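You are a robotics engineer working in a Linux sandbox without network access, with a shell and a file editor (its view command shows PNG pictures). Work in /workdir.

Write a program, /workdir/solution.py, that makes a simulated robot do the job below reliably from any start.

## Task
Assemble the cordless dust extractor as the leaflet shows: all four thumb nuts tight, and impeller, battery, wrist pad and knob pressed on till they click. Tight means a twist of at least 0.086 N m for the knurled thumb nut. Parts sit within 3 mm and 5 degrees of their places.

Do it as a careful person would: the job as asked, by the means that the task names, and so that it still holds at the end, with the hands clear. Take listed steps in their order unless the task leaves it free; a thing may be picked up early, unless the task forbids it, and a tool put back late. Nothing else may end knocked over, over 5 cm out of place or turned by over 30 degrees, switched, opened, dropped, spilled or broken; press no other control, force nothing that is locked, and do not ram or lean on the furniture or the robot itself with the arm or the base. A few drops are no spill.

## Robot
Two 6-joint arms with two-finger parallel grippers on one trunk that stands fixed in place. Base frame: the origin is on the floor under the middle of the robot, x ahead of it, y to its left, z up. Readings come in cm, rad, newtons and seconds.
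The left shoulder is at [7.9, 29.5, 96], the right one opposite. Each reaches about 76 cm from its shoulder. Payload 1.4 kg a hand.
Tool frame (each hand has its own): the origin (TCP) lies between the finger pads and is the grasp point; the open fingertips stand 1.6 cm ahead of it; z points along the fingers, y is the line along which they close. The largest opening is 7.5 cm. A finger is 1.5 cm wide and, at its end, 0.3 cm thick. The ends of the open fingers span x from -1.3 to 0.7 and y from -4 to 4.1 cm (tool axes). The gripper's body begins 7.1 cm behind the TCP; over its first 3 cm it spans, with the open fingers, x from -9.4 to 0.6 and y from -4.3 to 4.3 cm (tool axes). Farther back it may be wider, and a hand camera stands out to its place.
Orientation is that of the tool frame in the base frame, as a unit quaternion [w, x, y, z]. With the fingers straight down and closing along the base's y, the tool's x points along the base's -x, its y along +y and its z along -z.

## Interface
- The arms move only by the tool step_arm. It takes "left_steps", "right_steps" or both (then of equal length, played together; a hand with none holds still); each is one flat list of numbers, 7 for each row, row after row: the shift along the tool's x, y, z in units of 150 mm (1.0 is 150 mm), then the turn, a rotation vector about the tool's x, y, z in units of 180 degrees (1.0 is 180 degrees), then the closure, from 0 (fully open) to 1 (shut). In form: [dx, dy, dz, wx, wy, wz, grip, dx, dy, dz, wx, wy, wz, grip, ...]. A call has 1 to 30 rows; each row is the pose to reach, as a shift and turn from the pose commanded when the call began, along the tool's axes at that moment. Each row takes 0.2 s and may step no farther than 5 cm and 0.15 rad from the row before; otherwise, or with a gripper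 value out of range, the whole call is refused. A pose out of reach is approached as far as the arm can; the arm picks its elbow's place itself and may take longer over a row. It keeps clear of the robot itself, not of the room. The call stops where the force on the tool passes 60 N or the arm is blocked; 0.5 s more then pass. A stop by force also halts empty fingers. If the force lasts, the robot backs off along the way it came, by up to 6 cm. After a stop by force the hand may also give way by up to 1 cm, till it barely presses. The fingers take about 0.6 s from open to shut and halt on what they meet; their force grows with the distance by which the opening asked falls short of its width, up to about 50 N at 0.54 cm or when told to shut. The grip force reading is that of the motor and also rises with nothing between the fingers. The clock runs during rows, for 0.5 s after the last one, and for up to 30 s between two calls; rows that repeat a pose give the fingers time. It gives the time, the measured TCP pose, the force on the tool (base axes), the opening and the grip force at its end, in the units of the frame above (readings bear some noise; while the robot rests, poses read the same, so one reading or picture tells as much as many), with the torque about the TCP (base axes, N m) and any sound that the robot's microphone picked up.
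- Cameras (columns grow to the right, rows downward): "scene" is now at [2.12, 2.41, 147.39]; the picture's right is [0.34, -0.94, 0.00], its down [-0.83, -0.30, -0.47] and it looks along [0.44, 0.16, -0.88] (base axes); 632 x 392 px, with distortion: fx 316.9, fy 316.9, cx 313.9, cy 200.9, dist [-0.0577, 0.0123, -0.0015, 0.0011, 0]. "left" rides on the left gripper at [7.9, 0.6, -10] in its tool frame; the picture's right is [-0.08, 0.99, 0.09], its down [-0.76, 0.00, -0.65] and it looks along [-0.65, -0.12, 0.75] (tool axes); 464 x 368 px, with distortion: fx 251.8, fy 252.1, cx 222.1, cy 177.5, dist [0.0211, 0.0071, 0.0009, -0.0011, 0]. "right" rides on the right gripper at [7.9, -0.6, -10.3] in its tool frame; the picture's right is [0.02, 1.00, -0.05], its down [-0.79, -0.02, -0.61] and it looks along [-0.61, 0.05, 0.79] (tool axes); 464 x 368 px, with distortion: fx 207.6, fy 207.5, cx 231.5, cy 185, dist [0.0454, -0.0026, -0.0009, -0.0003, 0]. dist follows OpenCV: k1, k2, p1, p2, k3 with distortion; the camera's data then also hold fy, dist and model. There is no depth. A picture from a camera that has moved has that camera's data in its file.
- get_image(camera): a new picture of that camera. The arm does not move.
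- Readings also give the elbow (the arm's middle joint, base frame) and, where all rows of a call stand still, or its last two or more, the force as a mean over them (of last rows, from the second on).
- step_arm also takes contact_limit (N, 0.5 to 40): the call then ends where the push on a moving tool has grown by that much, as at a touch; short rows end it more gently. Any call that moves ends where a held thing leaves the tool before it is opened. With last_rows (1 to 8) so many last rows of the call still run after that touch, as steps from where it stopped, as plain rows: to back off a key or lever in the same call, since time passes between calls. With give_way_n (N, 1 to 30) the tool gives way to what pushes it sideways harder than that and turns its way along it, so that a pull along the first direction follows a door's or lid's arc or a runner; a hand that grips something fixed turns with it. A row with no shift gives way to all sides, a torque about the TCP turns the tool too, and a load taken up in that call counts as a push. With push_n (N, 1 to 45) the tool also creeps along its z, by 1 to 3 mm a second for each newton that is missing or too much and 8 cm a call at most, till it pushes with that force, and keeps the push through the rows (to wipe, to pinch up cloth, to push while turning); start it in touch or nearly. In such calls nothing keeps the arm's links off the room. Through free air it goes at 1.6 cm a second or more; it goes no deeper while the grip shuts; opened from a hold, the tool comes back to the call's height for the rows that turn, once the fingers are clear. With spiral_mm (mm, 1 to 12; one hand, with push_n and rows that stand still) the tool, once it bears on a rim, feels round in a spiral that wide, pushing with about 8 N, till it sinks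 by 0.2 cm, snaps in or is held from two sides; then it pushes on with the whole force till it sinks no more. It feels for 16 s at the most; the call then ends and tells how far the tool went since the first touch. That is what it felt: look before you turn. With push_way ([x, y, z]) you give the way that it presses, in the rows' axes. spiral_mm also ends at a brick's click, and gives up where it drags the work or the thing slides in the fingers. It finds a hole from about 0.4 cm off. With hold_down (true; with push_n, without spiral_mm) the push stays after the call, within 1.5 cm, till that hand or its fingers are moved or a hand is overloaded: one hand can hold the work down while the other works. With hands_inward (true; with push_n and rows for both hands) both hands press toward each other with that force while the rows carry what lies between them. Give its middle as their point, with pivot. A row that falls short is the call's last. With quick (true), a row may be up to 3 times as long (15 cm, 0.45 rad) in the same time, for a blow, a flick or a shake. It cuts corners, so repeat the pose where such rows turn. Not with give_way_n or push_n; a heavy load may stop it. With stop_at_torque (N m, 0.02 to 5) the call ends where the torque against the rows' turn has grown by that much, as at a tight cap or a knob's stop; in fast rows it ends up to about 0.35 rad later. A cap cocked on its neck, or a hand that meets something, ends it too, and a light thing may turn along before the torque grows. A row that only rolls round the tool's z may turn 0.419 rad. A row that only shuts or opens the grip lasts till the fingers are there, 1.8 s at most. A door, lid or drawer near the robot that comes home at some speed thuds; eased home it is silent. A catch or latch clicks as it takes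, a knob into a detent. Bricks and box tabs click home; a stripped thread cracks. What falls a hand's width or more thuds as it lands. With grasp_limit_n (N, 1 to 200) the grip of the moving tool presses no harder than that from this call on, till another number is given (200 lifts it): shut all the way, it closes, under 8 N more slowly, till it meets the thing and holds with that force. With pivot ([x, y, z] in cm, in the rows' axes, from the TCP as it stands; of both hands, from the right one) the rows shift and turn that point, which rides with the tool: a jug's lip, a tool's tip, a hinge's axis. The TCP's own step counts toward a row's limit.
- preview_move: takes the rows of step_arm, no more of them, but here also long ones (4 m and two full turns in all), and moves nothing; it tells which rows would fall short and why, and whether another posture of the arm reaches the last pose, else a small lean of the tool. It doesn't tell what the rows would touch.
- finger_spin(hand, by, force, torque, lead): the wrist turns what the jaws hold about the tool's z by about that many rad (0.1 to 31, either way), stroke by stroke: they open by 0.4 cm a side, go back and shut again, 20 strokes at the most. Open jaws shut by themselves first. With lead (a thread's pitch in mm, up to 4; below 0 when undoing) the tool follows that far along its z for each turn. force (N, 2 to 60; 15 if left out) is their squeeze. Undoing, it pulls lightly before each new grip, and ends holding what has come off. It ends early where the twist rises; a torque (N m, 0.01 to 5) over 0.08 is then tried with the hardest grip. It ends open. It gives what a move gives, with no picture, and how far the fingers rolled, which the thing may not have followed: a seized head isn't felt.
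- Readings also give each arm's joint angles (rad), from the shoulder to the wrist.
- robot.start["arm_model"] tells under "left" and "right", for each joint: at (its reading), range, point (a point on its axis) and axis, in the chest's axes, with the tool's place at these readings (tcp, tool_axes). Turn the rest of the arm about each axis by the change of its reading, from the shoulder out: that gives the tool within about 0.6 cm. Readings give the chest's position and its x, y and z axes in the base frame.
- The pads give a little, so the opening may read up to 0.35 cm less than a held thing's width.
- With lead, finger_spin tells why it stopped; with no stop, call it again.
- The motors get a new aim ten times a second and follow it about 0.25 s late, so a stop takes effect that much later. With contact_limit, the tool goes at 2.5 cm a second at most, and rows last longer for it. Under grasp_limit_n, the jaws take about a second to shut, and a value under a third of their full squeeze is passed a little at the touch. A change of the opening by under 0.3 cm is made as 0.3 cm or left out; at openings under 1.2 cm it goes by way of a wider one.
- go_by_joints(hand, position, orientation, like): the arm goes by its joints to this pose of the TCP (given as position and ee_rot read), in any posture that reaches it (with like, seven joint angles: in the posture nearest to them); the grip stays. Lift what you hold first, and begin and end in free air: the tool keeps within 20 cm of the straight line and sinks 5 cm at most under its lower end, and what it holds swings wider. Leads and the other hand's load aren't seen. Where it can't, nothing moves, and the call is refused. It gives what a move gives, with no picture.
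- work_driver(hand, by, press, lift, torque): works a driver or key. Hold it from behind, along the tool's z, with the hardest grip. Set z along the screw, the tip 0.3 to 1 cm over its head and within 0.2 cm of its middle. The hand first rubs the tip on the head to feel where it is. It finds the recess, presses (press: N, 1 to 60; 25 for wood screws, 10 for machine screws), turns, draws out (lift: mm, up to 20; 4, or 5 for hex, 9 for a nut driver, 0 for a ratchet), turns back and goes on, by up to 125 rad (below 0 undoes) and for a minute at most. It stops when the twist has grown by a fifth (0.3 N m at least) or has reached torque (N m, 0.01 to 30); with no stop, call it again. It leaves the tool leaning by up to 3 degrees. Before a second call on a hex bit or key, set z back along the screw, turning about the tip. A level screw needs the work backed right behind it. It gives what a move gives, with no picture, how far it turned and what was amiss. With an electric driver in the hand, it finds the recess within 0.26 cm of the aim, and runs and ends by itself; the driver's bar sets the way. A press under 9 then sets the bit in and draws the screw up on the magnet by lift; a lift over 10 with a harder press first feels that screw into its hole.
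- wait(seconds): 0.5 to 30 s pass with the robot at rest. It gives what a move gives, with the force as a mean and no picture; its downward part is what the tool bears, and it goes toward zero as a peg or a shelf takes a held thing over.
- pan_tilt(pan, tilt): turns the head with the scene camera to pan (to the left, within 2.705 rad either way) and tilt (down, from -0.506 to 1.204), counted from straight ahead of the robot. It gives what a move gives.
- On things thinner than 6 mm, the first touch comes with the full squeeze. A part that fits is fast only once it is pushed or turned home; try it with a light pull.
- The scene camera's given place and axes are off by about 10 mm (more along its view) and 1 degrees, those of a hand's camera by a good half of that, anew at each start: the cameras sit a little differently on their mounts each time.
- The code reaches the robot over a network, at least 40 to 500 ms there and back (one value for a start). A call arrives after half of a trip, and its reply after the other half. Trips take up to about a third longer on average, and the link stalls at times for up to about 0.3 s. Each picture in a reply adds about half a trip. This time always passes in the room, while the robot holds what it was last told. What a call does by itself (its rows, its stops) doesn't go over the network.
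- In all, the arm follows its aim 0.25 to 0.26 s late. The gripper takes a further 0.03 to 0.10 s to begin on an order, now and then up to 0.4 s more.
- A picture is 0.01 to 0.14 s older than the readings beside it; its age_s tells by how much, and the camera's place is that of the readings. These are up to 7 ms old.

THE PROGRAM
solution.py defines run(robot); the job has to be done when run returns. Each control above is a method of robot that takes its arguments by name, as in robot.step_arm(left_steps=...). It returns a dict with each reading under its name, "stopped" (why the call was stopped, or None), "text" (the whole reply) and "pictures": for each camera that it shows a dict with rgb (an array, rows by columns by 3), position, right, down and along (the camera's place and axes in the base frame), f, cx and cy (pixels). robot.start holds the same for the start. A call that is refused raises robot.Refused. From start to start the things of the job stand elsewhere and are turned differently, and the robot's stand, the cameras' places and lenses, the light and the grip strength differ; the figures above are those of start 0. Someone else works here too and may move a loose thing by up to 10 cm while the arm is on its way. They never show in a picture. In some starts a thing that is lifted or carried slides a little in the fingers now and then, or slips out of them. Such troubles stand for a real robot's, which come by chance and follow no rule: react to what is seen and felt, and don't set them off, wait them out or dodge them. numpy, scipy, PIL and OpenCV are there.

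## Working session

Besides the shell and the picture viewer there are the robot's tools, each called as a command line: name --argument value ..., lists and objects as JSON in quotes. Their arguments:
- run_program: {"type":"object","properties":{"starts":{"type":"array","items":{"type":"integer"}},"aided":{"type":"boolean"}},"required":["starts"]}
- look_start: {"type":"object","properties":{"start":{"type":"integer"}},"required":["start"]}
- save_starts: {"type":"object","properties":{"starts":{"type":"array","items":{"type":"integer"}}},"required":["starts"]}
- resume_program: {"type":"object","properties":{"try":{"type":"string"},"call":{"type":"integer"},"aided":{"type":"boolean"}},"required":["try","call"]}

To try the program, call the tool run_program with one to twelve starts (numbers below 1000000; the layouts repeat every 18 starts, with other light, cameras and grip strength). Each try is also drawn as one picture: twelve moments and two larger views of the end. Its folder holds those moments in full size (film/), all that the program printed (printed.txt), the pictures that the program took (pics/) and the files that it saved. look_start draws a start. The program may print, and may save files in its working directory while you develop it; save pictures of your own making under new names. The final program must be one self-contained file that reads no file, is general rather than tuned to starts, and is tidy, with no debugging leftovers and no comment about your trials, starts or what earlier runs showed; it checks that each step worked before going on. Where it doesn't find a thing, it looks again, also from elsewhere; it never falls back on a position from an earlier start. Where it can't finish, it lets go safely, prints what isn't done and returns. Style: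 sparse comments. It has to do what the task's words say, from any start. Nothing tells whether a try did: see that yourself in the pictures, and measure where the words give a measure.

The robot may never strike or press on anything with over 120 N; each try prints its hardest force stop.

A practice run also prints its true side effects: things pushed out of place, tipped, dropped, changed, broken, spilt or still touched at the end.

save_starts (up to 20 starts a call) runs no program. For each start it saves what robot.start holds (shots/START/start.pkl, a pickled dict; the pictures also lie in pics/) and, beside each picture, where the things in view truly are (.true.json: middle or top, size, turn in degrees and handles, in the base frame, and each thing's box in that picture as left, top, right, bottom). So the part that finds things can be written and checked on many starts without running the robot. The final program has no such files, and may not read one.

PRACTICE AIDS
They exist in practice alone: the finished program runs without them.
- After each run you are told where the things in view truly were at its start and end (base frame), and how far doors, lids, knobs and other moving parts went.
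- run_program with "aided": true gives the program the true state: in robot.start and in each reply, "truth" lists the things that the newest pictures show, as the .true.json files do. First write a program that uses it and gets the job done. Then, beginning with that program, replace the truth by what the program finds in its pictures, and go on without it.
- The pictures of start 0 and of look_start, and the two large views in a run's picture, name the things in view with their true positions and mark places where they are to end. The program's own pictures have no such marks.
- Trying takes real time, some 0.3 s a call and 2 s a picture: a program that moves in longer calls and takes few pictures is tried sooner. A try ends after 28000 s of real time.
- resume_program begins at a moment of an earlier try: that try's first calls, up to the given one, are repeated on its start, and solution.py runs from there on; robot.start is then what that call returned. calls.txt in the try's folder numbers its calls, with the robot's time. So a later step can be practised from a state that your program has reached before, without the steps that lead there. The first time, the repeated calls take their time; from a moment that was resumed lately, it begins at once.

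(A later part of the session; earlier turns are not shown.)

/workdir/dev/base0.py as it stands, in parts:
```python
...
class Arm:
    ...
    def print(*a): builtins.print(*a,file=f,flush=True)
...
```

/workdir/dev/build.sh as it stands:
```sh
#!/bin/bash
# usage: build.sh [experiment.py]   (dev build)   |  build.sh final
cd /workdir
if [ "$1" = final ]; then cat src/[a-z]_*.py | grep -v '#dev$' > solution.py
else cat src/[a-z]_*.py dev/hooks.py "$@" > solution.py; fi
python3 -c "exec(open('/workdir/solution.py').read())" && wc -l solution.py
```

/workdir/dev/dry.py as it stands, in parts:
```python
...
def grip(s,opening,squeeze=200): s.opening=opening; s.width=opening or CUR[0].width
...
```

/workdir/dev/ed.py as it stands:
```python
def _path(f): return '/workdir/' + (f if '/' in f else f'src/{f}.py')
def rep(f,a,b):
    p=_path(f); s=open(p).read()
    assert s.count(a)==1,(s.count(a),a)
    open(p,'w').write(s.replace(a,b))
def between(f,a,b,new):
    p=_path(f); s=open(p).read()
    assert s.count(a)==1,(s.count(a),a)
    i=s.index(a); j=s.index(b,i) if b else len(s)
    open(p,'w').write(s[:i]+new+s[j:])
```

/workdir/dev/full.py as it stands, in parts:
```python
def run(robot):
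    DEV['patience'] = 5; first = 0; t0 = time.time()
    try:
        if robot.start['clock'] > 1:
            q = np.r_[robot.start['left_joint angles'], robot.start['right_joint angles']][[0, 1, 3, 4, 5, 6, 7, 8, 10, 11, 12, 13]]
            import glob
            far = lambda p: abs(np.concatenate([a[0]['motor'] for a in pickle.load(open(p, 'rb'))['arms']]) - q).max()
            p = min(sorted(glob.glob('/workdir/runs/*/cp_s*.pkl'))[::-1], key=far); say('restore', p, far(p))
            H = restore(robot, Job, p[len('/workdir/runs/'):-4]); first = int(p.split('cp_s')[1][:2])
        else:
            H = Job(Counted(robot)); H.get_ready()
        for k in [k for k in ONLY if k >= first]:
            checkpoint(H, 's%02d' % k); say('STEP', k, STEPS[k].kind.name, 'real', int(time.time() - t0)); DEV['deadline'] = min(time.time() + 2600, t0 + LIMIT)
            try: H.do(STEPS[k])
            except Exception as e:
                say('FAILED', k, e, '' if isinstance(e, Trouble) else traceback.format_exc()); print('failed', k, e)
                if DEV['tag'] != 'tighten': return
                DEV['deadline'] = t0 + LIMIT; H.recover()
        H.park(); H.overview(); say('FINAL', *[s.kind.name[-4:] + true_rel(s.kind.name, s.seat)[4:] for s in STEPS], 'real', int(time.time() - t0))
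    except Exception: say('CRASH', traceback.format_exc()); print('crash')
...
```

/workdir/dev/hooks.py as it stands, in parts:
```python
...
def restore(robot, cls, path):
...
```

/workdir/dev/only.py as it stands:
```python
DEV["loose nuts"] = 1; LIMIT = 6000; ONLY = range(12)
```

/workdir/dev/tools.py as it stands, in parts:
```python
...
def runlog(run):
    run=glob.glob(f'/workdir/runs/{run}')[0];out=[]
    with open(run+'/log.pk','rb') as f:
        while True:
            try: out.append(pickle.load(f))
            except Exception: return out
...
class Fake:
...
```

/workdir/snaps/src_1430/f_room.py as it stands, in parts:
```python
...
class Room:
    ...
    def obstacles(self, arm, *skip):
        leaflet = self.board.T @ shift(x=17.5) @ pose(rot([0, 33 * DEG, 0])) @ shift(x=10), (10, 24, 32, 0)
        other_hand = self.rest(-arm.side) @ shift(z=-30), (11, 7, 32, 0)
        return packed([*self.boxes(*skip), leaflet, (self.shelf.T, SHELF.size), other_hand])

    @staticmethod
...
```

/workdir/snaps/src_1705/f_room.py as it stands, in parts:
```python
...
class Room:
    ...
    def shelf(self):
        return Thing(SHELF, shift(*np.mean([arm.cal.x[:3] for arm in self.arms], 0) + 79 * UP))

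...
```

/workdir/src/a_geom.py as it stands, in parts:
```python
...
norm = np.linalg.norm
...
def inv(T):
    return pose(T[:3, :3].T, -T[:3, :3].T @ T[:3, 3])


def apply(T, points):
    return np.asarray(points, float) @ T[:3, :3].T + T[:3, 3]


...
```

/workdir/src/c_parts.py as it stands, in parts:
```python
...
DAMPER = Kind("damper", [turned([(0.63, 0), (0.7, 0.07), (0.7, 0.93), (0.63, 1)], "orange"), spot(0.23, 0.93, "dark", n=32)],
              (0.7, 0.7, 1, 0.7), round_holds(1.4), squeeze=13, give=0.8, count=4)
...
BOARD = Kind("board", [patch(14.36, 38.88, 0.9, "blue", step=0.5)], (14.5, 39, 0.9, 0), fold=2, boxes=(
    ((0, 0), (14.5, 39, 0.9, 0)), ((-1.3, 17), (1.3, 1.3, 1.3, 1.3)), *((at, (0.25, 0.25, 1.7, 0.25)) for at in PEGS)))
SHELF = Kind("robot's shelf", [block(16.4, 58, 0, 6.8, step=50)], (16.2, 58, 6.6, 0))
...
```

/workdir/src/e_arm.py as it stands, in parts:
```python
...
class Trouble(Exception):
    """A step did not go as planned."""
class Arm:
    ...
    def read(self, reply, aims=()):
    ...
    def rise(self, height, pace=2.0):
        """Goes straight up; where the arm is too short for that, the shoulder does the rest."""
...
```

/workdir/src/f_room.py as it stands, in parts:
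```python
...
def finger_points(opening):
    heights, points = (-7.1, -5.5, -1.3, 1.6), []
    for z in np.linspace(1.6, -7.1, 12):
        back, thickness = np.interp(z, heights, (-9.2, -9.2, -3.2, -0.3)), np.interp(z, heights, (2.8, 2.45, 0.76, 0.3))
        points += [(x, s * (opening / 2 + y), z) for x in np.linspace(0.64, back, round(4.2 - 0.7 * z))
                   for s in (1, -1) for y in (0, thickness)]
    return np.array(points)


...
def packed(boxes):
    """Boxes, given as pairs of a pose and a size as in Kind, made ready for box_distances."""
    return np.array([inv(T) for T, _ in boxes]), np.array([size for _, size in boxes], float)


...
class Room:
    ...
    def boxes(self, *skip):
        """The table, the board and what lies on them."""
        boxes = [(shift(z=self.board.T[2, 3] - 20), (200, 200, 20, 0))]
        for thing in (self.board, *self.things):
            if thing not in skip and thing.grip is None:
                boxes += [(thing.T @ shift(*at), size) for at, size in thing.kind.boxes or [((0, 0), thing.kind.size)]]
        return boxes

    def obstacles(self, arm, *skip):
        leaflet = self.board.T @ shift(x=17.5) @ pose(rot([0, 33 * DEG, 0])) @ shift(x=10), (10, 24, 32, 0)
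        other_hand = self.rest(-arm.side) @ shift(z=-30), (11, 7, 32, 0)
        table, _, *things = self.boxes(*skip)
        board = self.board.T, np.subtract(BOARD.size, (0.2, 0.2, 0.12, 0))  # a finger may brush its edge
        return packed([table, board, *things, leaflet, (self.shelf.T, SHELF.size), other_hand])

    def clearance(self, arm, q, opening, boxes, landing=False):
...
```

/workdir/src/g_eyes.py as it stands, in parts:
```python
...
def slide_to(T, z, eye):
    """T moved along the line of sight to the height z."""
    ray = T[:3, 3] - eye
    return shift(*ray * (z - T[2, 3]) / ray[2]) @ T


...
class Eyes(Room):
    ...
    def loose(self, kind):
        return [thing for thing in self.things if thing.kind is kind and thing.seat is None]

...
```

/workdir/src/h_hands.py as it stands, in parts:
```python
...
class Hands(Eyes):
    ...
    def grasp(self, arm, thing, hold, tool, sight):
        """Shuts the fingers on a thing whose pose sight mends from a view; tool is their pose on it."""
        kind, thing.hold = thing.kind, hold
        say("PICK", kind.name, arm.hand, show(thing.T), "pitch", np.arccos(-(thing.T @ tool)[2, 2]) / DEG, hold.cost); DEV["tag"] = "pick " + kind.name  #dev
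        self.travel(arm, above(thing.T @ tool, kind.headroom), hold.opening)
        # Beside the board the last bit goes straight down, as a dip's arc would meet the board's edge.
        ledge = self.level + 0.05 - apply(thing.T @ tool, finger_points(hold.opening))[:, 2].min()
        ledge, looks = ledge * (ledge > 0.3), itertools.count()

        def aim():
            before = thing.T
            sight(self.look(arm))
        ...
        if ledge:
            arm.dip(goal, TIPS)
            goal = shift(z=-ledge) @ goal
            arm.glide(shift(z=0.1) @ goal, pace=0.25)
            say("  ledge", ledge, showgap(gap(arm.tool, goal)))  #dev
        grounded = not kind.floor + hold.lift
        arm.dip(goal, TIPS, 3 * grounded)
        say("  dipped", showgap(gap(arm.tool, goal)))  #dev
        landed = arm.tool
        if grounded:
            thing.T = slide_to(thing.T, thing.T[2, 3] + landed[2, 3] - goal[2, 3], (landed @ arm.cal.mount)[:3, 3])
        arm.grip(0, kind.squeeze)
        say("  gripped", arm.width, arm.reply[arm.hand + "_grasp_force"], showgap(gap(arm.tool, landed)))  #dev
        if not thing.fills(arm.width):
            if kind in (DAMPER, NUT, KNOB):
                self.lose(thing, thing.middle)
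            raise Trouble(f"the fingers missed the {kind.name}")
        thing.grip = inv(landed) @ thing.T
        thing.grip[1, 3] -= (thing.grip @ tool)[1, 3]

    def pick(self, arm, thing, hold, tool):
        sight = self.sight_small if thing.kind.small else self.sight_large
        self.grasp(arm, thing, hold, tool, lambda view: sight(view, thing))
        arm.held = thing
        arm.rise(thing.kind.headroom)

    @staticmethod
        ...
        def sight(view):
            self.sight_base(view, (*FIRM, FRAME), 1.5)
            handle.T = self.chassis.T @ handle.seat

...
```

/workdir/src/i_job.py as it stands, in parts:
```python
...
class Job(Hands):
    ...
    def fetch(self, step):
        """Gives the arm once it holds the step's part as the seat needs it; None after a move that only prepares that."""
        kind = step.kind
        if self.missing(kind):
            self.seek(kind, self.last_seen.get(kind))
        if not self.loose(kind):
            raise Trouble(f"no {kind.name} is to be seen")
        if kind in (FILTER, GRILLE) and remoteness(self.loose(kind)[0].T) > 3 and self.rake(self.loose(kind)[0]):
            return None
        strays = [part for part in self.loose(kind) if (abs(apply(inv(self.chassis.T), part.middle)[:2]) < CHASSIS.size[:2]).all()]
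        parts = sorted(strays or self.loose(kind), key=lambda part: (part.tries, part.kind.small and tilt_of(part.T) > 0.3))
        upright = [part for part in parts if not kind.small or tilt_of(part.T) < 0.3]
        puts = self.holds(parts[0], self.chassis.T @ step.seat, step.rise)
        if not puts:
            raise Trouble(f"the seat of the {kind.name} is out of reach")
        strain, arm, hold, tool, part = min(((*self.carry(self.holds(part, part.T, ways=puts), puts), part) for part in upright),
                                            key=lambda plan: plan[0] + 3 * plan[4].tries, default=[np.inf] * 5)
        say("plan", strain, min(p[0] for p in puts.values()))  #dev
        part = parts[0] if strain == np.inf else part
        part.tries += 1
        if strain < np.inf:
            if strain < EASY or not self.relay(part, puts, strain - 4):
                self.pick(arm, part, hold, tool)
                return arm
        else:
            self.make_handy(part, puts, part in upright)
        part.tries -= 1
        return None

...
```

View /workdir/v/a.png

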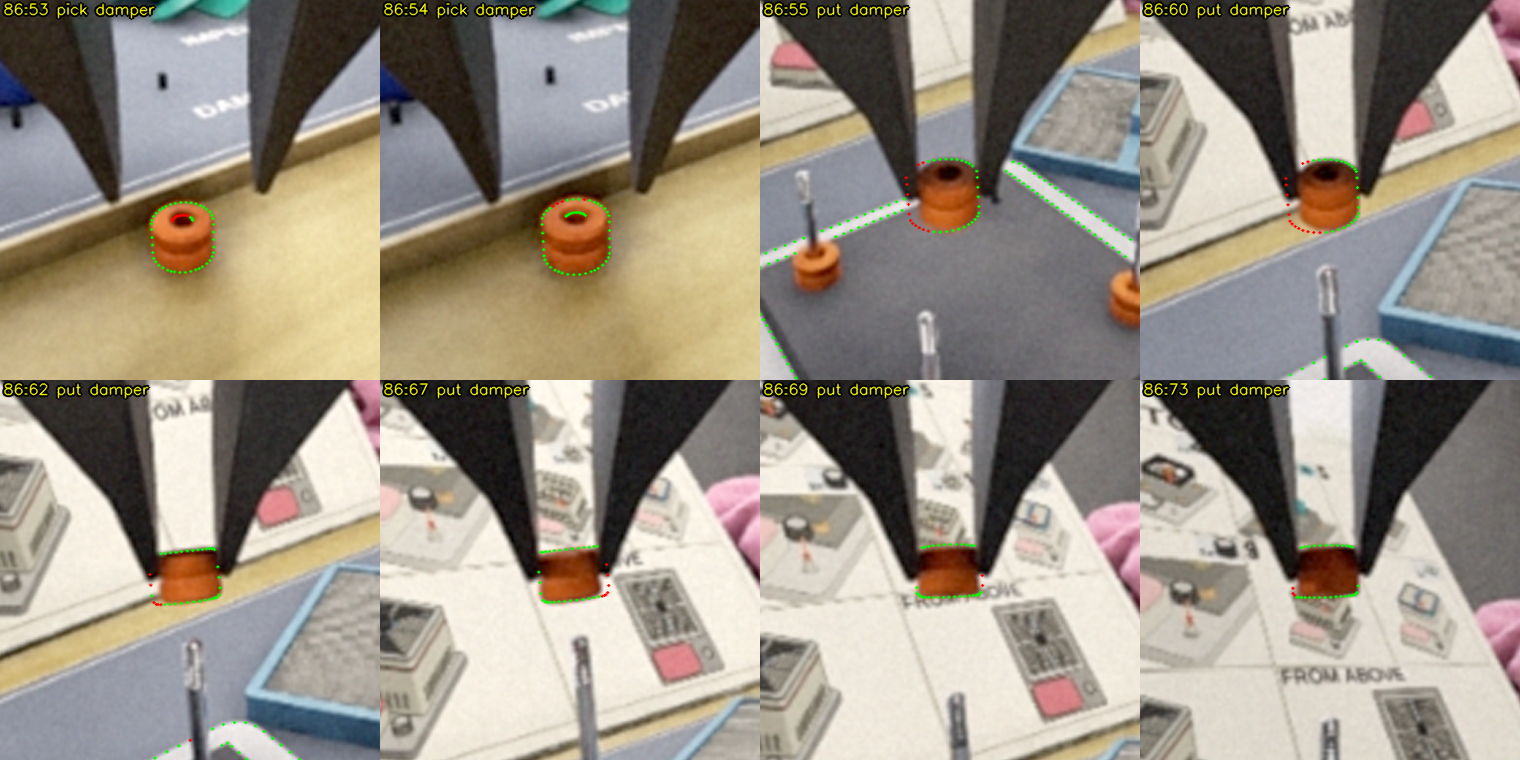

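```bash
cd /workdir && cat > /tmp/q.py <<'E'
exec(open('/workdir/dev/tools.py').read())
R={}
for f in sorted(glob.glob('/workdir/runs/0[23][934]*/out.txt')):
    for l in open(f):
        w=l.split()
        if len(w)>2 and w[1]=='PICK': k=w[2]
        if len(w)>2 and w[1]=='dipped': R.setdefault(k,[]).append((float(w[4]),f[14:-8],w[0]))
for k,v in R.items(): v.sort(); print(k,len(v),np.percentile([x[0] for x in v],[0,5,50,95]),[x for x in v[-6:] if x[0]>2.4])
run,t0='034_start86',326
H=restore(Fake(),Job,run+'/cp_s03'); arm=H.arms[0]
d=[d for d in runlog(run) if d['kind']=='reply' and d['clock']>t0][0]
th=min(H.loose(DAMPER),key=lambda t:norm(t.middle-d['tool'][:3,3]))
print(apply(inv(H.board.T),th.middle),H.level); P=apply(inv(H.board.T)@d['tool'],finger_points(2.8)); print(P[P[:,2]<1.3][::2])
E
python3 /tmp/q.py; dev/rp 034_start86 318 330;dev/lg 034_start86 318 330 ledge
```

```text
stud 23 [-1.8  -1.68  0.4   2.55] [(2.6, '034_start90', '196.5'), (2.7, '029_start68', '112.0')]
battery 30 [-2.3  -1.95  0.05  2.86] [(3.4, '023_start37', '209.4'), (6.0, '033_start78', '1976.8')]
wrist 31 [-2.1  -1.55  0.1   2.3 ] [(2.8, '033_start88', '1760.1'), (4.1, '034_start74', '751.4')]
knob 25 [-2.7  -1.8  -0.1   5.52] [(4.4, '029_start66', '791.1'), (5.8, '029_start59', '1120.0'), (7.6, '033_start78', '2170.8')]
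hood 18 [-1.6   0.02  1.4   2.8 ] [(2.5, '023_start46', '305.6'), (2.7, '029_start55', '818.3'), (2.8, '033_start86', '2390.0'), (2.8, '033_start88', '1836.8')]
filter 16 [-2.5  -1.52  1.2   3.73] [(2.9, '033_start72', '2030.8'), (2.9, '033_start78', '2493.2'), (3.3, '023_start46', '352.6'), (3.3, '029_start55', '871.0'), (3.6, '023_start39', '529.6'), (4.1, '033_start85', '2015.8')]
grille 14 [-0.9  -0.9   1.15  2.74] [(2.6, '029_start55', '907.6'), (2.6, '033_start88', '1909.7'), (3.0, '033_start78', '2567.4')]
damper 122 [-3.2  -1.79  0.2   3.9 ] [(4.1, '033_start76', '248.5'), (4.1, '033_start76', '718.3'), (4.5, '029_start70', '377.7'), (4.7, '033_start76', '780.5'), (4.8, '029_start58', '421.9'), (6.6, '034_start86', '327.5')]
fan 30 [-2.1  -0.92  0.8   3.3 ] [(3.3, '029_start68', '513.5'), (3.3, '034_start86', '558.2'), (3.5, '029_start62', '339.6')]
impeller 31 [-1.6  -1.2   0.2   2.55] [(2.8, '029_start55', '395.4'), (3.8, '034_start100', '375.3')]
thumb 121 [-2.6 -1.3  0.3  2.2] [(2.7, '034_start99', '911.5'), (3.0, '033_start78', '847.2'), (3.5, '034_start74', '564.1'), (4.7, '034_start103', '653.9')]
[-15.9   25.02   0.5 ] 74.79101315706336
[[-15.52  26.27   0.66]
 [-16.86  23.82   0.67]
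 [-15.14  26.07   0.86]
 [-16.48  23.61   0.87]
 [-14.77  25.87   1.06]
 [-16.11  23.41   1.07]]
318.6 a-m -2 -19 -17 21 2 4 F -1 1 -3 w 2.75 0.1 (30.19 27.62 78.82 | 20.9 -11.9 y-29.5) 
320.0 a-m 4 10 15 -23 2 16 F 1 1 3 w 2.75 0.1 (30.63 27.42 78.64 | 21.6 -12.1 y-28.2) 
321.8 a-m -8 14 23 -35 0 12 F 1 0 2 w 2.75 0.1 (30.84 27.39 76.94 | 21.7 -12.1 y-28.2) 
324.0 a-m 0 15 0 -3 2 2 F -1 -1 4 w 2.75 0.0 (30.33 27.42 76.33 | 20.4 -12.0 y-31.1) 
325.7 a-m -7 47 21 -63 3 0 F -4 -1 19 w 2.72 0.0 (30.30 27.45 76.27 | 20.7 -12.1 y-30.7) 
327.5 a-m -4 56 2 -3 0 0 F -10 2 21 w 2.73 0.0 (30.30 27.45 76.28 | 20.7 -12.1 y-30.8) 
329.6 a-m 0 -3 0 5 -11 0 F 0 1 0 w 1.2 9.7 (30.35 27.57 76.24 | 20.8 -11.7 y-28.8) 
 325.7 ledge 0.82 [-1.4 -0.5 6.5 | -0.1 0.3 -0.1]
```

```bash
cd /workdir && for a in "033_start78 2150 2200" "029_start59 1100 1150" "029_start66 770 830" "029_start58 405 450" "029_start70 360 400" "034_start74 547 590"; do echo == $a; W=130 dev/lg $a "PICK|dipped|loose|held|PECK|GAUGE" | awk '!/held/ || !h++' | head -8; done; dev/rp 033_start78 2166 2174;  dev/rp 029_start58 417 425
```

```text
== 033_start78 2150 2200
2160.9 loose 212 knob (0.8, 64, '[-0.8 -4.2 0.2 | 0 0.0 0.8]')
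2166.4 loose 213 knob (0.71, 55, '[0.4 -1.8 1.0 | 0 0.0 0.2]')
2168.6 loose 214 knob (0.76, 54, '[-0.3 0.1 0.2 | 0 0.0 -1.8]')
2170.8 dipped [1.4 -2.2 7.6 | -1.2 -0.6 1.5]
2191.5 PICK knob right (33.21 0.62 77.52 | 49.6 -28.7 y-30.0) pitch 30.0 1
== 029_start59 1100 1150
1101.9 loose 128 knob (0.87, 68, '[1.3 -0.7 1.4 | 0 0 0.0]')
1112.3 loose 129 knob (0.91, 67, '[0.4 -0.3 1.0 | 0 0 0.0]')
1117.2 loose 130 knob (0.83, 65, '[-0.6 0 0.1 | 0 0 0.0]')
1120.0 dipped [1.7 -2.9 5.8 | -0.9 -0.7 0.1]
1136.5 PICK knob left (36.51 7.79 75.31 | 1.1 -0.5 y30.0) pitch 23.82 0.0
1141.0 loose 131 knob (0.94, 75, '[-0.8 -0.4 0.9 | 0 0 -0.0]')
1145.4 loose 132 knob (0.88, 70, '[0.8 -0.4 1.3 | 0 0 -0.0]')
== 029_start66 770 830
 785.0 loose 117 knob (0.82, 64, '[1.3 -2.6 1.1 | 0 0 0.0]')
 788.8 loose 118 knob (0.82, 64, '[0 0 0.2 | 0 0 -0.0]')
 791.1 dipped [0.2 -2.2 4.4 | -0.6 -0.2 -0.2]
 800.3 held 119 knob 0.91 49 [-1.3 0.1 -0.2 | 0 0 -0.0]
 808.3 PECK 0 height 0.23 [0.2 1.0 2.3 | 0.6 0.8 -0.6] 
 817.8 PICK hood left (44.59 36.83 76.10 | -0.3 0.2 y5.3) pitch 15.28 0.0
 825.2 loose 123 hood (0.93, 270, '[1.3 0.2 -0.6 | 0.7 0.8 -1.3]')
 829.5 loose 124 hood (0.89, 227, '[0.8 -0.6 -0.1 | 0.4 -0.1 0.3]')
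== 029_start58 405 450
 415.1 loose 59 damper (1.0, 72, '[1.3 1.1 0.3 | 0 0 0.0]')
 420.0 loose 60 damper (0.85, 44, '[0.1 0.5 -0.1 | 0 0 0.0]')
 421.9 dipped [0.9 1.9 4.8 | 0.6 -0.4 0.1]
 433.8 PICK damper left (20.49 13.71 73.56 | 0 0 y0.1) pitch 25.04 2.1
== 029_start70 360 400
 361.0 PICK damper left (31.92 26.75 74.13 | 0 0 y-0.0) pitch 20.0 0.0
 367.8 loose 67 damper (0.63, 48, '[4.7 4.6 4.6 | 0 0 -0.0]')
 375.9 loose 68 damper (0.62, 47, '[-0.3 -0.2 0.6 | 0 0.0 0.0]')
 377.7 dipped [3.4 -0.6 4.5 | -0.3 -1.3 0.0]
== 034_start74 547 590
 547.4 PICK nut right (61.80 -30.07 72.93 | 0 0 y0.2) pitch 29.98 0.0
 553.6 loose 110 nut (0.79, 90, '[-0.8 0.4 1.0 | 0 0 -0.0]')
 557.0 loose 111 nut (0.83, 94, '[-0.2 -0.3 1.2 | 0 0 0.0]')
 558.9 loose 112 nut (0.77, 88, '[-1.1 -0.4 0.7 | 0 0 0.0]')
 564.1 dipped [-0.1 -0.3 3.5 | 0.1 -0.1 -0.0]
 573.0 held 113 nut 0.82 92 [0.7 0 -0.4 | 0 0 -0.0]
 584.5 GAUGE [-4.7 2.3 -1.7 | -1.4 -0.5 -0.0] [-4.7 -0.7 0 | -1.4 -0.5 -0.0] TRUE(-4.1 5.5 -4.3 y-29 t2) [-0. -0.87 -0.5 ]
2166.4 a-m 1 1 1 7 0 1 F 0 1 1 w 2.81 0.1 (30.87 -9.89 78.06 | 19.8 -3.1 y-11.3) 
2168.6 a-m 0 0 0 -24 0 0 F 0 -1 1 w 2.81 0.4 (30.97 -10.06 78.09 | 20.1 -3.5 y-13.2) 
2170.8 a-m 0 61 -1 0 0 0 F -4 6 8 w 2.81 0.3 (30.95 -10.03 78.01 | 20.0 -3.4 y-12.7) 
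2172.9 a-m 2 2 0 -6 -2 0 F 1 -1 2 w 2.11 27.7 (30.92 -9.92 78.00 | 20.0 -3.1 y-11.3) 
418.3 a-m 8 28 13 -10 -17 16 F 2 1 2 w 2.07 0.0 (20.86 18.39 76.58 | -13.3 14.9 y-51.9) 
420.0 a-m 0 0 2 19 -2 0 F 2 2 1 w 2.07 0.0 (20.85 18.38 76.60 | -13.3 14.8 y-51.4) 
421.9 a-m 1 38 0 0 0 0 F -1 -4 6 w 2.07 0.1 (20.77 18.22 76.18 | -13.5 14.4 y-48.8) 
424.0 a-m 0 2 0 0 9 0 F 0 0 0 w 0.0 44.2 (20.69 18.27 76.26 | -13.9 14.6 y-48.2) 
```

```bash
cd /workdir && cat > /tmp/e.py <<'E'
exec(open('/workdir/dev/ed.py').read())
rep('h_hands','''        """Shuts the fingers on a thing whose pose sight mends from a view; tool is their pose on it."""
''','''        """Shuts the fingers on a thing whose pose sight mends from a view; tool is their pose on it.
        Tells whether they got all the way down."""
''')
rep('h_hands','''        landed = arm.tool
        if grounded:
            thing.T = slide_to(thing.T, thing.T[2, 3] + landed[2, 3] - goal[2, 3], (landed @ arm.cal.mount)[:3, 3])
''','''        landed = arm.tool
        short = grounded * (landed[2, 3] - goal[2, 3])
        if short < 0.4:
            thing.T = slide_to(thing.T, thing.T[2, 3] + min(short, 0.2), (landed @ arm.cal.mount)[:3, 3])
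''')
rep('h_hands','''        thing.grip[1, 3] -= (thing.grip @ tool)[1, 3]
''','''        thing.grip[1, 3] -= (thing.grip @ tool)[1, 3]
        return short < 0.4
''')
rep('h_hands','''        self.grasp(arm, thing, hold, tool, lambda view: sight(view, thing))
        arm.held = thing
        arm.rise(thing.kind.headroom)
''','''        sound = self.grasp(arm, thing, hold, tool, lambda view: sight(view, thing))
        arm.held = thing
        arm.rise(thing.kind.headroom)
        return sound
''')
rep('i_job','''                self.pick(arm, part, hold, tool)
                return arm
''','''                if not self.pick(arm, part, hold, tool):
                    raise Trouble(f"the fingers hold only the top of the {kind.name}")
                return arm
''')
rep('f_room','''        table, _, *things = self.boxes(*skip)
        board = self.board.T, np.subtract(BOARD.size, (0.2, 0.2, 0.12, 0))  # a finger may brush its edge
        return packed([table, board, *things, leaflet, (self.shelf.T, SHELF.size), other_hand])
''','''        return packed([*self.boxes(*skip), leaflet, (self.shelf.T, SHELF.size), other_hand])
''')
rep('f_room','for z in np.linspace(1.6, -7.1, 12):','for z in (1.6, 1.3, 1, 0.6, *np.linspace(0, -7.1, 9)):')
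E
python3 /tmp/e.py; cat dev/dry.py | head -50; time dev/dryall
```

```text
exec(open('/workdir/dev/tools.py').read())
OUT=[]
def say(*a):
    if a[0]=='PICK': OUT.append('%s%d%s'%(a[2][0].upper(),round(a[5]),'*'*int(a[6])+'^'*(sys._getframe(1).f_locals['hold'].lift>0))); CUR[0]=sys._getframe(1).f_locals['hold']
    elif a[0]=='DRAG': OUT[-1]='drag(%.0f y%.0f)'%(float(a[3][1:6]),float(a[3].split('y')[1][:-1]))
    elif a[0]=='PECK' and sys._getframe(1).f_locals['arm'].q[2]<.8: OUT.append('e%.2f'%sys._getframe(1).f_locals['arm'].q[2])
    elif a[0]=='  dipped' and sys._getframe(1).f_locals['arm'].q[2]<.7: OUT.append('pe%.2f'%sys._getframe(1).f_locals['arm'].q[2])
    elif a[0]=='plan' and 7<a[1]<1e9: OUT.append('s%.0f'%a[1])
    elif a[0]=='SET DOWN': OUT.append('>down')
    elif a[0]=='STAND UP': OUT.append('standup(%.0f)'%a[1])
    elif a[0]=='RAKE': OUT.append('rake%s'%(a[1:],))
    elif a[0]=='TIGHTEN': OUT.append('t%s%d:%.1f'%(a[1][0].upper(),a[2],a[3]))
    elif a[0]=='TROUBLE': OUT.append('!!'+str(a[1]))
    elif a[0]=='travel' and a[4]>.8: OUT.append('short%.1f'%a[4])
def follow(s,path,opening=None,extra=0):
    s.q=s.motor=s.aim=np.array(path[-1]); s.twist=.4 if NOW[0] and NOW[0].turned>41 else .06; s.reply={s.hand+'_grasp_force':0,s.hand+'_wrist_force':0}
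    if opening is not None: s.width=s.opening=opening
def grip(s,opening,squeeze=200): s.opening=opening; s.width=opening or CUR[0].width
def dip(s,goal,point,force=0):
    q=s.q.copy(); q[1]-=s.height(goal,point)/s.jacobian(point)[2,1]; follow(s,[q]); s.sounds.append('snap')
Arm.follow=follow; Arm.grip=grip; Arm.dip=dip; Arm.play=Arm.ease=lambda *a,**k:None
def trim(s,goal,point,tol): d=s.landing(goal,point)[1]; d[1]=0; follow(s,[s.q+d])
Arm.trim=trim
CUR=[None]; NOW=[None]
class Dry(Job):
    def look(s,arm): return type('V',(),dict(tool=arm.tool))
    def sight_base(s,*a,**k): pass
    sight_small=sight_large=sight_held=take_stock=peek=sight_base
    def sits(s,*a): return True
    stands_pull=sits
    def tighten(s,nut): NOW[0]=nut; CUR[0]=NUT.holds[0]; Job.tighten(s,nut); NOW[0]=None
    def lose(s,t,p):
        tilt=round(tilt_of(t.T)/(np.pi/2))*np.pi/2; t.T=shift(*t.middle[:2],s.level)@tipped(t.kind,tilt,np.arctan2(t.T[1,2],t.T[0,2]))
def world(n,rng):
    H=Dry(Fake(n)); B,tr=load('/workdir/dev/layouts.pkl')[n]; H.board=Thing(BOARD,B)
    for t in tr:
        for nm,k in NAMES.items():
            if nm in t['name']:
                T=tpose(t)
                if k.small and t['tilt']>15: T=shift(*T[:2,3],tpose(truth_of('chassis',tr)[0])[2,3]-.9)@tipped(k,t['tilt']*DEG,yaw_of(B)+np.pi)
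                H.things.append(Thing(k,T))
    H.chassis=[t for t in H.things if t.kind is CHASSIS][0]; H.chassis.seat=np.eye(4); H.board.T[2,3]=H.chassis.T[2,3]-.9
    for t in H.things:
        if not t.kind.small and t is not H.chassis and t.T[2,3]<H.level-.3: t.T=resting(t.kind,t.T,t.T[:3,3]+50*UP,H.board.T,.1)[-1]
    for nm,T in load('/workdir/dev/extras.pkl').get(n,[]):
        if nm=='knob' and not H.loose(KNOB): H.things.append(Thing(KNOB,H.board.T@T))
    for a in H.arms: follow(a,[a.cal.joints(H.rest(a.side))])
    return H
if __name__=='__main__':
  for n in map(int,sys.argv[1:]):
0 (46 7 y-92) 39s drag(46 y-92) L15|L20|R20|L30|L25|L20|R30 tL10:2.4|R30 tL20:2.2|L35 tL20:2.4|standup(9) R40* >down L20 tL14:2.4|L20|R33|R25|L11|R30 e0.78|R30
1 (42 -6 y79) 49s drag(48 y79) R15|R15|drag(42 y79) L20|L15|L25|L20|R15 tR10:2.4|R15 tR10:2.4|R10 tR10:2.4|R15 tR10:2.4|s9 L30 >down R25|R11|R5|L22|R15|R15
2 (50 -0 y-45) 72s drag(50 y-45) L20|L20|R25|L30|L25|L25|R25 tR20:2.4|R35 tL29:1.4|s10 R30** >down L20 tL20:2.4|s10 R40 pe0.69 >down R24 tR20:2.4|R21|R30|R30|L25|rake(6, array([1.33, 4.  ]), array([-2.9 , -0.78]), np.float64(0.0), np.float64(6.9)) R41** >down R29|rake(10, array([-4.4 ,  1.47]), array([-5.8 , -1.55]), np.float64(0.8400000000000001), np.float64(14.6)) rake(5, array([-4.4,  4.4]), array([-6.,  0.]), np.float64(0.0), np.float64(8.6)) s8 R35
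3 (45 -5 y79) 47s drag(45 y79) R20|L20|L20|R30|L20|L20|R20 tR10:2.4|R15 tR10:2.4|R15 tR10:2.4|R15 tR14:2.4|L10 >down R24|s8 R5|knob -|L17|R20|R20
4 (34 5 y89) 129s L0|s7 L20|L25***^ >down L14|L25***^ >down R16|L10|L10|L15 tL10:2.4|R20 tR10:2.4|R10 tR10:2.4|R10 tR14:2.4|L5|s7 R5|R30***^ >down L24|L10|R15|R15
5 (40 -4 y95) 72s R15|R15|L15|L15|L20|L20|R15 tR10:2.4|drag(40 y95) R10 tR10:2.4|R15 tR10:2.4|R10**^ >down L20 tL10:2.4|L5 >down L29|R5|knob -|L15|R15|R15
6 (41 9 y80) 64s L15|L15|L15|L10|L20|L15|R15 >down drag(41 y80) L15 tL10:2.4|R24 tL10:2.4|R15 tR10:2.4|R30 tL10:2.4|L20|s9 R25|standup(29) R20* >down standup(8) R40* >down L25|L18|R30|R25
7 (44 -8 y84) 50s R20|drag(48 y84) L20|L25|R25|L30|L25|R20 tR14:2.4|R15 >down drag(44 y84) L15 tL14:2.4|R20 tR10:2.4|R30 tR14:2.4|L30** >down R25|s7 R5|knob -|L20|R20|R20
8 (38 -15 y94) 65s R10|R15|L25|L20|R30|R15|R10 tR10:2.4|R10 tR10:2.4|R10 tR10:2.4|R10**^ >down R9 tR10:2.4|R20|s12 R14* >down R15|R10|L20|R15|R15
9 (40 1 y-94) 55s L15|L15|L15|R20|L15|L15|R15 tR14:2.4|R15 tR14:2.4|standup(33) R10**^ >down standup(9) R40* >down L20 tL14:2.4|-|L5|R15|R25|L15|R10|R20
10 (50 4 y-85) 27s drag(50 y-85) L20|L25|L25|L30|L30|L25|R30 tL14:2.4|L30 tL29:1.4|L35 tL25:2.2|R30 tR20:2.4|L30|R30|knob -|L20|s12 R40 >down R34|R30
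11 (40 -1 y-83) 73s L15|L15|L15|R30|L20|R15|L15 tL10:2.4|R15 tR14:2.4|L25 tL14:2.4|s10 R10**^ >down R14 tR10:2.4|L20|R15|R25|L15|R10|R20
12 (40 6 y-91) 110s L10|L10|R25|s8 L20 short1.1|L15|L15|L15 tL10:2.4|L20 tL14:2.4|R25 tL10:2.4|s14 R10**^ >down L15 tL10:2.4|s18 L35 >down R20|R15|s10 R10**^ >down R24|L15|R25|R25
13 (34 13 y-83) 112s L5|L15|L10|s10 L25 >down L14|L10|L10|L10 tL10:2.4|L15 tL10:2.4|L20 tL10:2.4|standup(17) L35***^ >down standup(33) L40* >down standup(10) L40* >down L5 tL10:2.4|L11|R30|R25|L10|L10|R25
14 (44 3 y-85) 53s drag(44 y-85) L15|L20|R20|L20|L20|L20|L20 tL10:2.4|R25 tR20:2.0|R30 tL14:2.4|standup(29) L10* >down standup(8) L40* >down L20 tL14:2.4|L10|R15|knob -|L15|R25|R25
15 (44 2 y-94) 69s drag(44 y-94) L15|L25|L15|s15 L0**^ >down R20|L20|L20|L20 tL10:2.4|R20 tR20:2.4|R30 tL20:2.4|R5 tR10:2.4|L5|R15|knob -|L11|R25|R25
16 (45 -4 y88) 53s drag(49 y88) R20|R15|L25|L15|L25|L20|L20 >down drag(45 y88) R15 tR10:2.4|R15 tR10:2.4|R10 tR10:2.4|standup(9) R40* >down L20 tL14:2.4|s8 L35 e0.78|s9 R25|L29|L20|R25|R30
real	9m35.815s
user	18m58.315s
sys	0m1.756s
```

```bash
cd /workdir && echo 'LIMIT = 13000' > dev/only.py && sed -i 's/time.time() + 2600/time.time() + 4200/' dev/full.py && dev/build.sh final && python3 -m pyflakes solution.py 2>/dev/null | head; dev/build.sh dev/full.py dev/only.py && cp -r src snaps/src_2030; df -h /workdir | tail -1
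```

```text
2341 solution.py
2475 solution.py
/dev/vda        252G  8.4G   73G  11% /
```

run_program --starts '[109,110,111,112,113,115,116,117,119,120,121,123]' --aided true

```text
start 109: the simulator could not run this start; take another

start 110: the program ran to its end; ended at 2661 s after 1201 calls; force stops 0; side effects: none; picture: runs/035_start110/film.png
truly, at the start (base frame, cm): extractor chassis middle [52.1, 1.0, 78.3], turned -45.0 degrees; rubber damper middle [33.6, 23.8, 75.8], turned -62.0 degrees; rubber damper middle [34.7, 20.4, 75.8], turned -115.0 degrees; rubber damper middle [37.4, 10.2, 75.8], turned -63.0 degrees; rubber damper middle [31.5, 6.5, 74.9], turned 127.0 degrees; fan frame middle [52.3, 21.2, 76.6], turned 6.0 degrees; extractor hood middle [41.8, 34.1, 79.5], turned 33.0 degrees; pleated filter middle [68.0, -5.0, 76.4], turned 152.0 degrees; top grille middle [79.3, -16.4, 76.4], turned 32.0 degrees; fan impeller middle [45.2, 11.6, 76.9], turned 77.0 degrees; knurled thumb nut middle [66.4, -30.1, 76.0], turned -147.0 degrees; knurled thumb nut middle [71.1, -30.5, 76.0], turned 43.0 degrees; knurled thumb nut middle [53.2, -22.5, 75.1], turned 62.0 degrees; knurled thumb nut middle [60.9, -30.6, 75.1], turned -90.0 degrees; battery pack middle [25.2, 11.7, 75.9], turned 167.0 degrees; wrist pad middle [63.2, -19.1, 77.1], turned -5.0 degrees
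truly, at the end (base frame, cm): extractor chassis middle [52.4, -2.9, 78.3], turned -46.0 degrees; extractor hood middle [54.2, -1.1, 80.9], turned -46.0 degrees; pleated filter middle [54.3, -1.0, 83.8], turned -46.0 degrees; top grille middle [54.2, -1.1, 85.6], turned 44.0 degrees; wrist pad middle [46.6, -5.8, 78.5], turned 134.0 degrees; speed knob middle [51.2, -10.5, 77.7], turned 70.0 degrees
failed 7 the fingers missed a thumb nut

start 111: the program ran to its end; ended at 3553 s after 1754 calls; force stops 0; side effects: extractor hood is still touched; picture: runs/035_start111/film.png
truly, at the start (base frame, cm): extractor chassis middle [56.6, -4.5, 78.1], turned 79.0 degrees; rubber damper middle [47.2, 35.5, 74.7], turned -132.0 degrees; rubber damper middle [34.8, 28.0, 75.6], turned -147.0 degrees; rubber damper middle [33.3, 2.1, 74.7], turned -39.0 degrees; rubber damper middle [48.1, -21.6, 75.6], turned -133.0 degrees; fan frame middle [53.8, 17.8, 76.4], turned 38.0 degrees; extractor hood middle [60.7, 34.6, 79.1], turned 129.0 degrees; pleated filter middle [57.0, -19.7, 76.2], turned -103.0 degrees; top grille middle [57.6, -36.5, 76.2], turned 160.0 degrees; fan impeller middle [38.4, 12.8, 76.7], turned -17.0 degrees; knurled thumb nut middle [50.5, -45.2, 74.9], turned -168.0 degrees; knurled thumb nut middle [44.8, -15.2, 75.8], turned -165.0 degrees; knurled thumb nut middle [38.3, -25.4, 75.8], turned 73.0 degrees; knurled thumb nut middle [32.4, -28.2, 74.9], turned -140.0 degrees; battery pack middle [42.9, 28.0, 76.1], turned -144.0 degrees; wrist pad middle [46.0, -36.0, 76.9], turned 92.0 degrees
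truly, at the end (base frame, cm): extractor chassis middle [45.0, -2.0, 78.1], turned 90.0 degrees; rubber damper middle [38.7, -5.6, 77.5], turned 93.0 degrees; rubber damper middle [38.8, 1.6, 77.5], turned -112.0 degrees; fan frame middle [42.3, -2.0, 79.3], turned -1.0 degrees; extractor hood middle [42.3, -2.2, 81.7], turned 90.0 degrees; pleated filter middle [57.0, -19.8, 76.2], turned -103.0 degrees; top grille middle [57.5, -36.6, 76.2], turned 160.0 degrees; fan impeller middle [42.3, -2.0, 80.1], turned -15.0 degrees; knurled thumb nut middle [38.8, -5.5, 81.2], turned -58.0 degrees; knurled thumb nut middle [45.9, -5.6, 81.2], turned 170.0 degrees; wrist pad middle [51.1, -4.1, 78.3], turned -91.0 degrees; speed knob middle [51.2, 2.5, 77.5], turned 132.0 degrees; extractor lesson board middle [49.2, -5.0, 75.0], turned -89.0 degrees; leaflet middle [77.9, 3.7, 87.5], turned -89.0 degrees
failed 13 something holds the hand up

start 112: the simulator could not run this start; take another

start 113: the simulator could not run this start; take another

start 115: the simulator could not run this start; take another

start 116: the simulator could not run this start; take another

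start 117: the simulator could not run this start; take another

start 119: the program ran to its end; ended at 1526 s after 674 calls; force stops 1, the hardest at 60 N; side effects: extractor fan is still touched; picture: runs/035_start119/film.png
truly, at the start (base frame, cm): extractor chassis middle [40.1, -0.8, 78.8], turned -83.0 degrees; rubber damper middle [32.2, 27.8, 76.3], turned 2.0 degrees; rubber damper middle [27.5, 21.8, 76.3], turned 65.0 degrees; rubber damper middle [35.2, 12.4, 76.3], turned -125.0 degrees; rubber damper middle [34.7, 18.5, 76.3], turned 135.0 degrees; fan frame middle [49.9, 16.3, 77.0], turned -72.0 degrees; extractor hood middle [47.8, 35.6, 80.0], turned -5.0 degrees; pleated filter middle [50.4, -15.6, 76.9], turned 52.0 degrees; top grille middle [47.3, -30.9, 76.8], turned -85.0 degrees; fan impeller middle [26.7, 0.7, 77.4], turned -160.0 degrees; knurled thumb nut middle [36.2, -16.3, 76.4], turned -64.0 degrees; knurled thumb nut middle [26.8, -8.6, 76.4], turned -27.0 degrees; knurled thumb nut middle [37.2, -19.7, 76.4], turned -66.0 degrees; knurled thumb nut middle [24.8, -36.0, 75.5], turned -35.0 degrees; battery pack middle [33.0, 35.4, 76.7], turned -24.0 degrees; wrist pad middle [35.3, -31.6, 77.5], turned 102.0 degrees
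truly, at the end (base frame, cm): extractor chassis middle [45.0, 18.7, 79.0], turned -43.0 degrees; rubber damper middle [46.9, 15.5, 78.4], turned -21.0 degrees; fan frame middle [46.7, 20.6, 80.1], turned -43.0 degrees; extractor hood middle [47.9, 35.7, 80.0], turned -5.0 degrees; pleated filter middle [50.4, -15.5, 76.9], turned 52.0 degrees; top grille middle [47.4, -30.8, 76.8], turned -85.0 degrees; knurled thumb nut middle [43.8, 9.9, 78.3], turned 87.0 degrees; battery pack middle [33.0, 35.5, 76.7], turned -24.0 degrees; wrist pad middle [35.3, -31.6, 77.5], turned 102.0 degrees; speed knob middle [27.5, -15.6, 76.5], turned 27.0 degrees; extractor lesson board middle [40.7, -0.3, 75.6], turned -89.0 degrees; leaflet middle [68.1, 0.0, 88.1], turned -89.0 degrees
failed 8 the thumb nut is not where it was

start 120: the simulator could not run this start; take another

start 121: the simulator could not run this start; take another

start 123: the program ran to its end; ended at 2477 s after 1091 calls; force stops 0; side effects: none; picture: runs/035_start123/film.png
truly, at the start (base frame, cm): extractor chassis middle [47.2, 4.5, 78.2], turned -94.0 degrees; rubber damper middle [37.1, 24.7, 75.7], turned -162.0 degrees; rubber damper middle [32.5, 25.9, 75.7], turned -71.0 degrees; rubber damper middle [27.3, 17.8, 74.8], turned -11.0 degrees; rubber damper middle [44.7, 20.1, 75.7], turned 17.0 degrees; fan frame middle [49.5, 25.4, 76.5], turned 44.0 degrees; extractor hood middle [52.7, 43.3, 79.2], turned 148.0 degrees; pleated filter middle [51.9, -16.5, 76.3], turned 99.0 degrees; top grille middle [49.5, -31.4, 76.3], turned -67.0 degrees; fan impeller middle [28.9, 6.6, 76.8], turned -78.0 degrees; knurled thumb nut middle [38.0,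 -34.7, 75.9], turned 154.0 degrees; knurled thumb nut middle [32.0, -14.7, 75.9], turned 97.0 degrees; knurled thumb nut middle [26.6, -22.3, 75.0], turned 32.0 degrees; knurled thumb nut middle [36.2, -31.9, 75.9], turned -91.0 degrees; battery pack middle [34.4, 41.4, 76.2], turned 149.0 degrees; wrist pad middle [29.8, -32.9, 77.0], turned 125.0 degrees
truly, at the end (base frame, cm): extractor chassis middle [42.4, 1.9, 78.2], turned -88.0 degrees; fan frame middle [44.9, 2.0, 79.4], turned 2.0 degrees; extractor hood middle [44.9, 1.9, 80.8], turned 92.0 degrees; pleated filter middle [44.8, 1.8, 83.7], turned 92.0 degrees; top grille middle [45.0, 1.9, 85.5], turned 2.0 degrees; fan impeller middle [44.9, 2.0, 80.2], turned -57.0 degrees; knurled thumb nut middle [48.7, -1.5, 81.3], turned -119.0 degrees; knurled thumb nut middle [41.3, 5.4, 81.3], turned 68.0 degrees; knurled thumb nut middle [48.4, 5.6, 81.3], turned 1.0 degrees; knurled thumb nut middle [41.5, -1.7, 81.3], turned -9.0 degrees; wrist pad middle [36.1, 3.6, 78.4], turned -88.0 degrees; speed knob middle [36.3, -3.0, 77.6], turned 121.0 degrees
```

```bash
cd /workdir; ls -d runs/035*; free -m; dmesg 2>/dev/null | tail -5; dev/sm 035 | cut -c1-1100
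```

```text
runs/035_start109
runs/035_start110
runs/035_start111
runs/035_start112
runs/035_start113
runs/035_start115
runs/035_start116
runs/035_start117
runs/035_start119
runs/035_start120
runs/035_start121
runs/035_start123
               total        used        free      shared  buff/cache   available
Mem:            3984         375        3579          13         268        3608
Swap:              0           0           0
109 (1) |0@81 R25
110 (2) |0@112 R30dddd L20 lu5.|1@273 L25.|2@311 L30.|3@347 R30.|4@413 L30.|5@480 L30.|6@543 R25.TT|7@870 R35 lu6.T [1004 chassis not where was] [1059 chassis not where was] [1105 fingers missed a thumb nut] [1184 fingers slipped off a thumb nut] [1209 fingers missed a thumb nut] [1232 fingers missed a thumb nut] FAILED|8@1242 R30 lu5.TT|9@1613 R40 [1630 thumb nut not where was] seek R30 lu5.T [1974 stopped in row 19 (right hand): held thing] [2001 stopped in row 14 (right hand): held thing]T|10@2044 R5.|11@2087 R25.|12@2141 R10.|13@2186 L30 lu5 [2275 something holds hand up] > L29.|14@2349 [2349 filter cannot be got at] R44 > [2410 right hand out of reach, approached as far] > L19 > R31.|15@2548 rake rake R35. END@2660 real 8742
111 (3) |0@77 R25ddddd R15 lu5.|1@223 L20 [254 fingers hold only top ofdamper] > L20.|2@329 L30 [351 fingers hold only top ofdamper] > L19 [399 fingers hold only top ofdamper] > L19.|3@458 L14 [477 fingers hold only top ofdamper] > L14.|4@534 L20.|5@571 L20 [588 fingers missed impeller] L20 [613 fingers missed impeller] R25.|6@674 R15 lu8.TT|7@1041 R15 lu5... lu5.TT|8@1411 R10 [1420 thumb nut lies other way up] R5 lu5.TT|9@1754 su R40 [1760 thumb nut lies other way up] R10 > R19 lu7.TT|10@2161 L35 lu5. askew [2252 battery not sit in place] R25.|11@2319 R25.|12@2393 R30 [2404 knob not where was] seek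 R30 [2438 fingers missed knob] seek R30...... lu5.. [2642 knob not go into place] > L20 [2697 knob not where was] askew seek L30.|13@2791 L21 [2872 something holds hand up] > L29 [2946 something holds hand up] > L24 lu8 [3093 something holds hand up] > L29 lu8 [3244 something holds hand up] > L28 lu9 [3411 hand not come to rest over aim] > L25 lu8 [3552 something holds hand up] FAILED
112 (4) 
113 (5) 
115 (7) |0@86 R20
116 (8) 
117 (9) 
119 (11) |0@79 L15.|1@153 L15.....|2@295 L15.|3@346 R30.|4@410 L20.|5@464 L20.|6@518 seek L15.TT|7@881 R20 lu5.TT|8@1222 L25 lu5 [1277 chassis not where was] [1285 stopped in row 9 (left hand): held thing l] seek R25 [1347 chassis not where was] > L20 [1394 thumb nut not where was] askew seek su L35 [1485 stopped in row 4 (left hand): force on too] su L42 [1525 thumb nut not where was] FAILED
120 (12) 
121 (13) |0@92 L10
123 (15) |0@83 L25ddd L15.|1@175 L25.|2@230 L20.|3@272 R0 > R24. askew [391damper not sit in place] askew seek su R40 [506damper not where was] askew seek R25 lu5...|4@629 L20.|5@677 L20.|6@729 L20dd L20.TT|7@1090 R20 lu5.TT|8@1429 L25 lu5.TTT|9@1809 R15.TT|10@2143 L10.|11@2198 R15.|12@2257 R25..|13@2319 L10.|14@2373 R25.|15@2415 R25. END@2476 real 8510
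```

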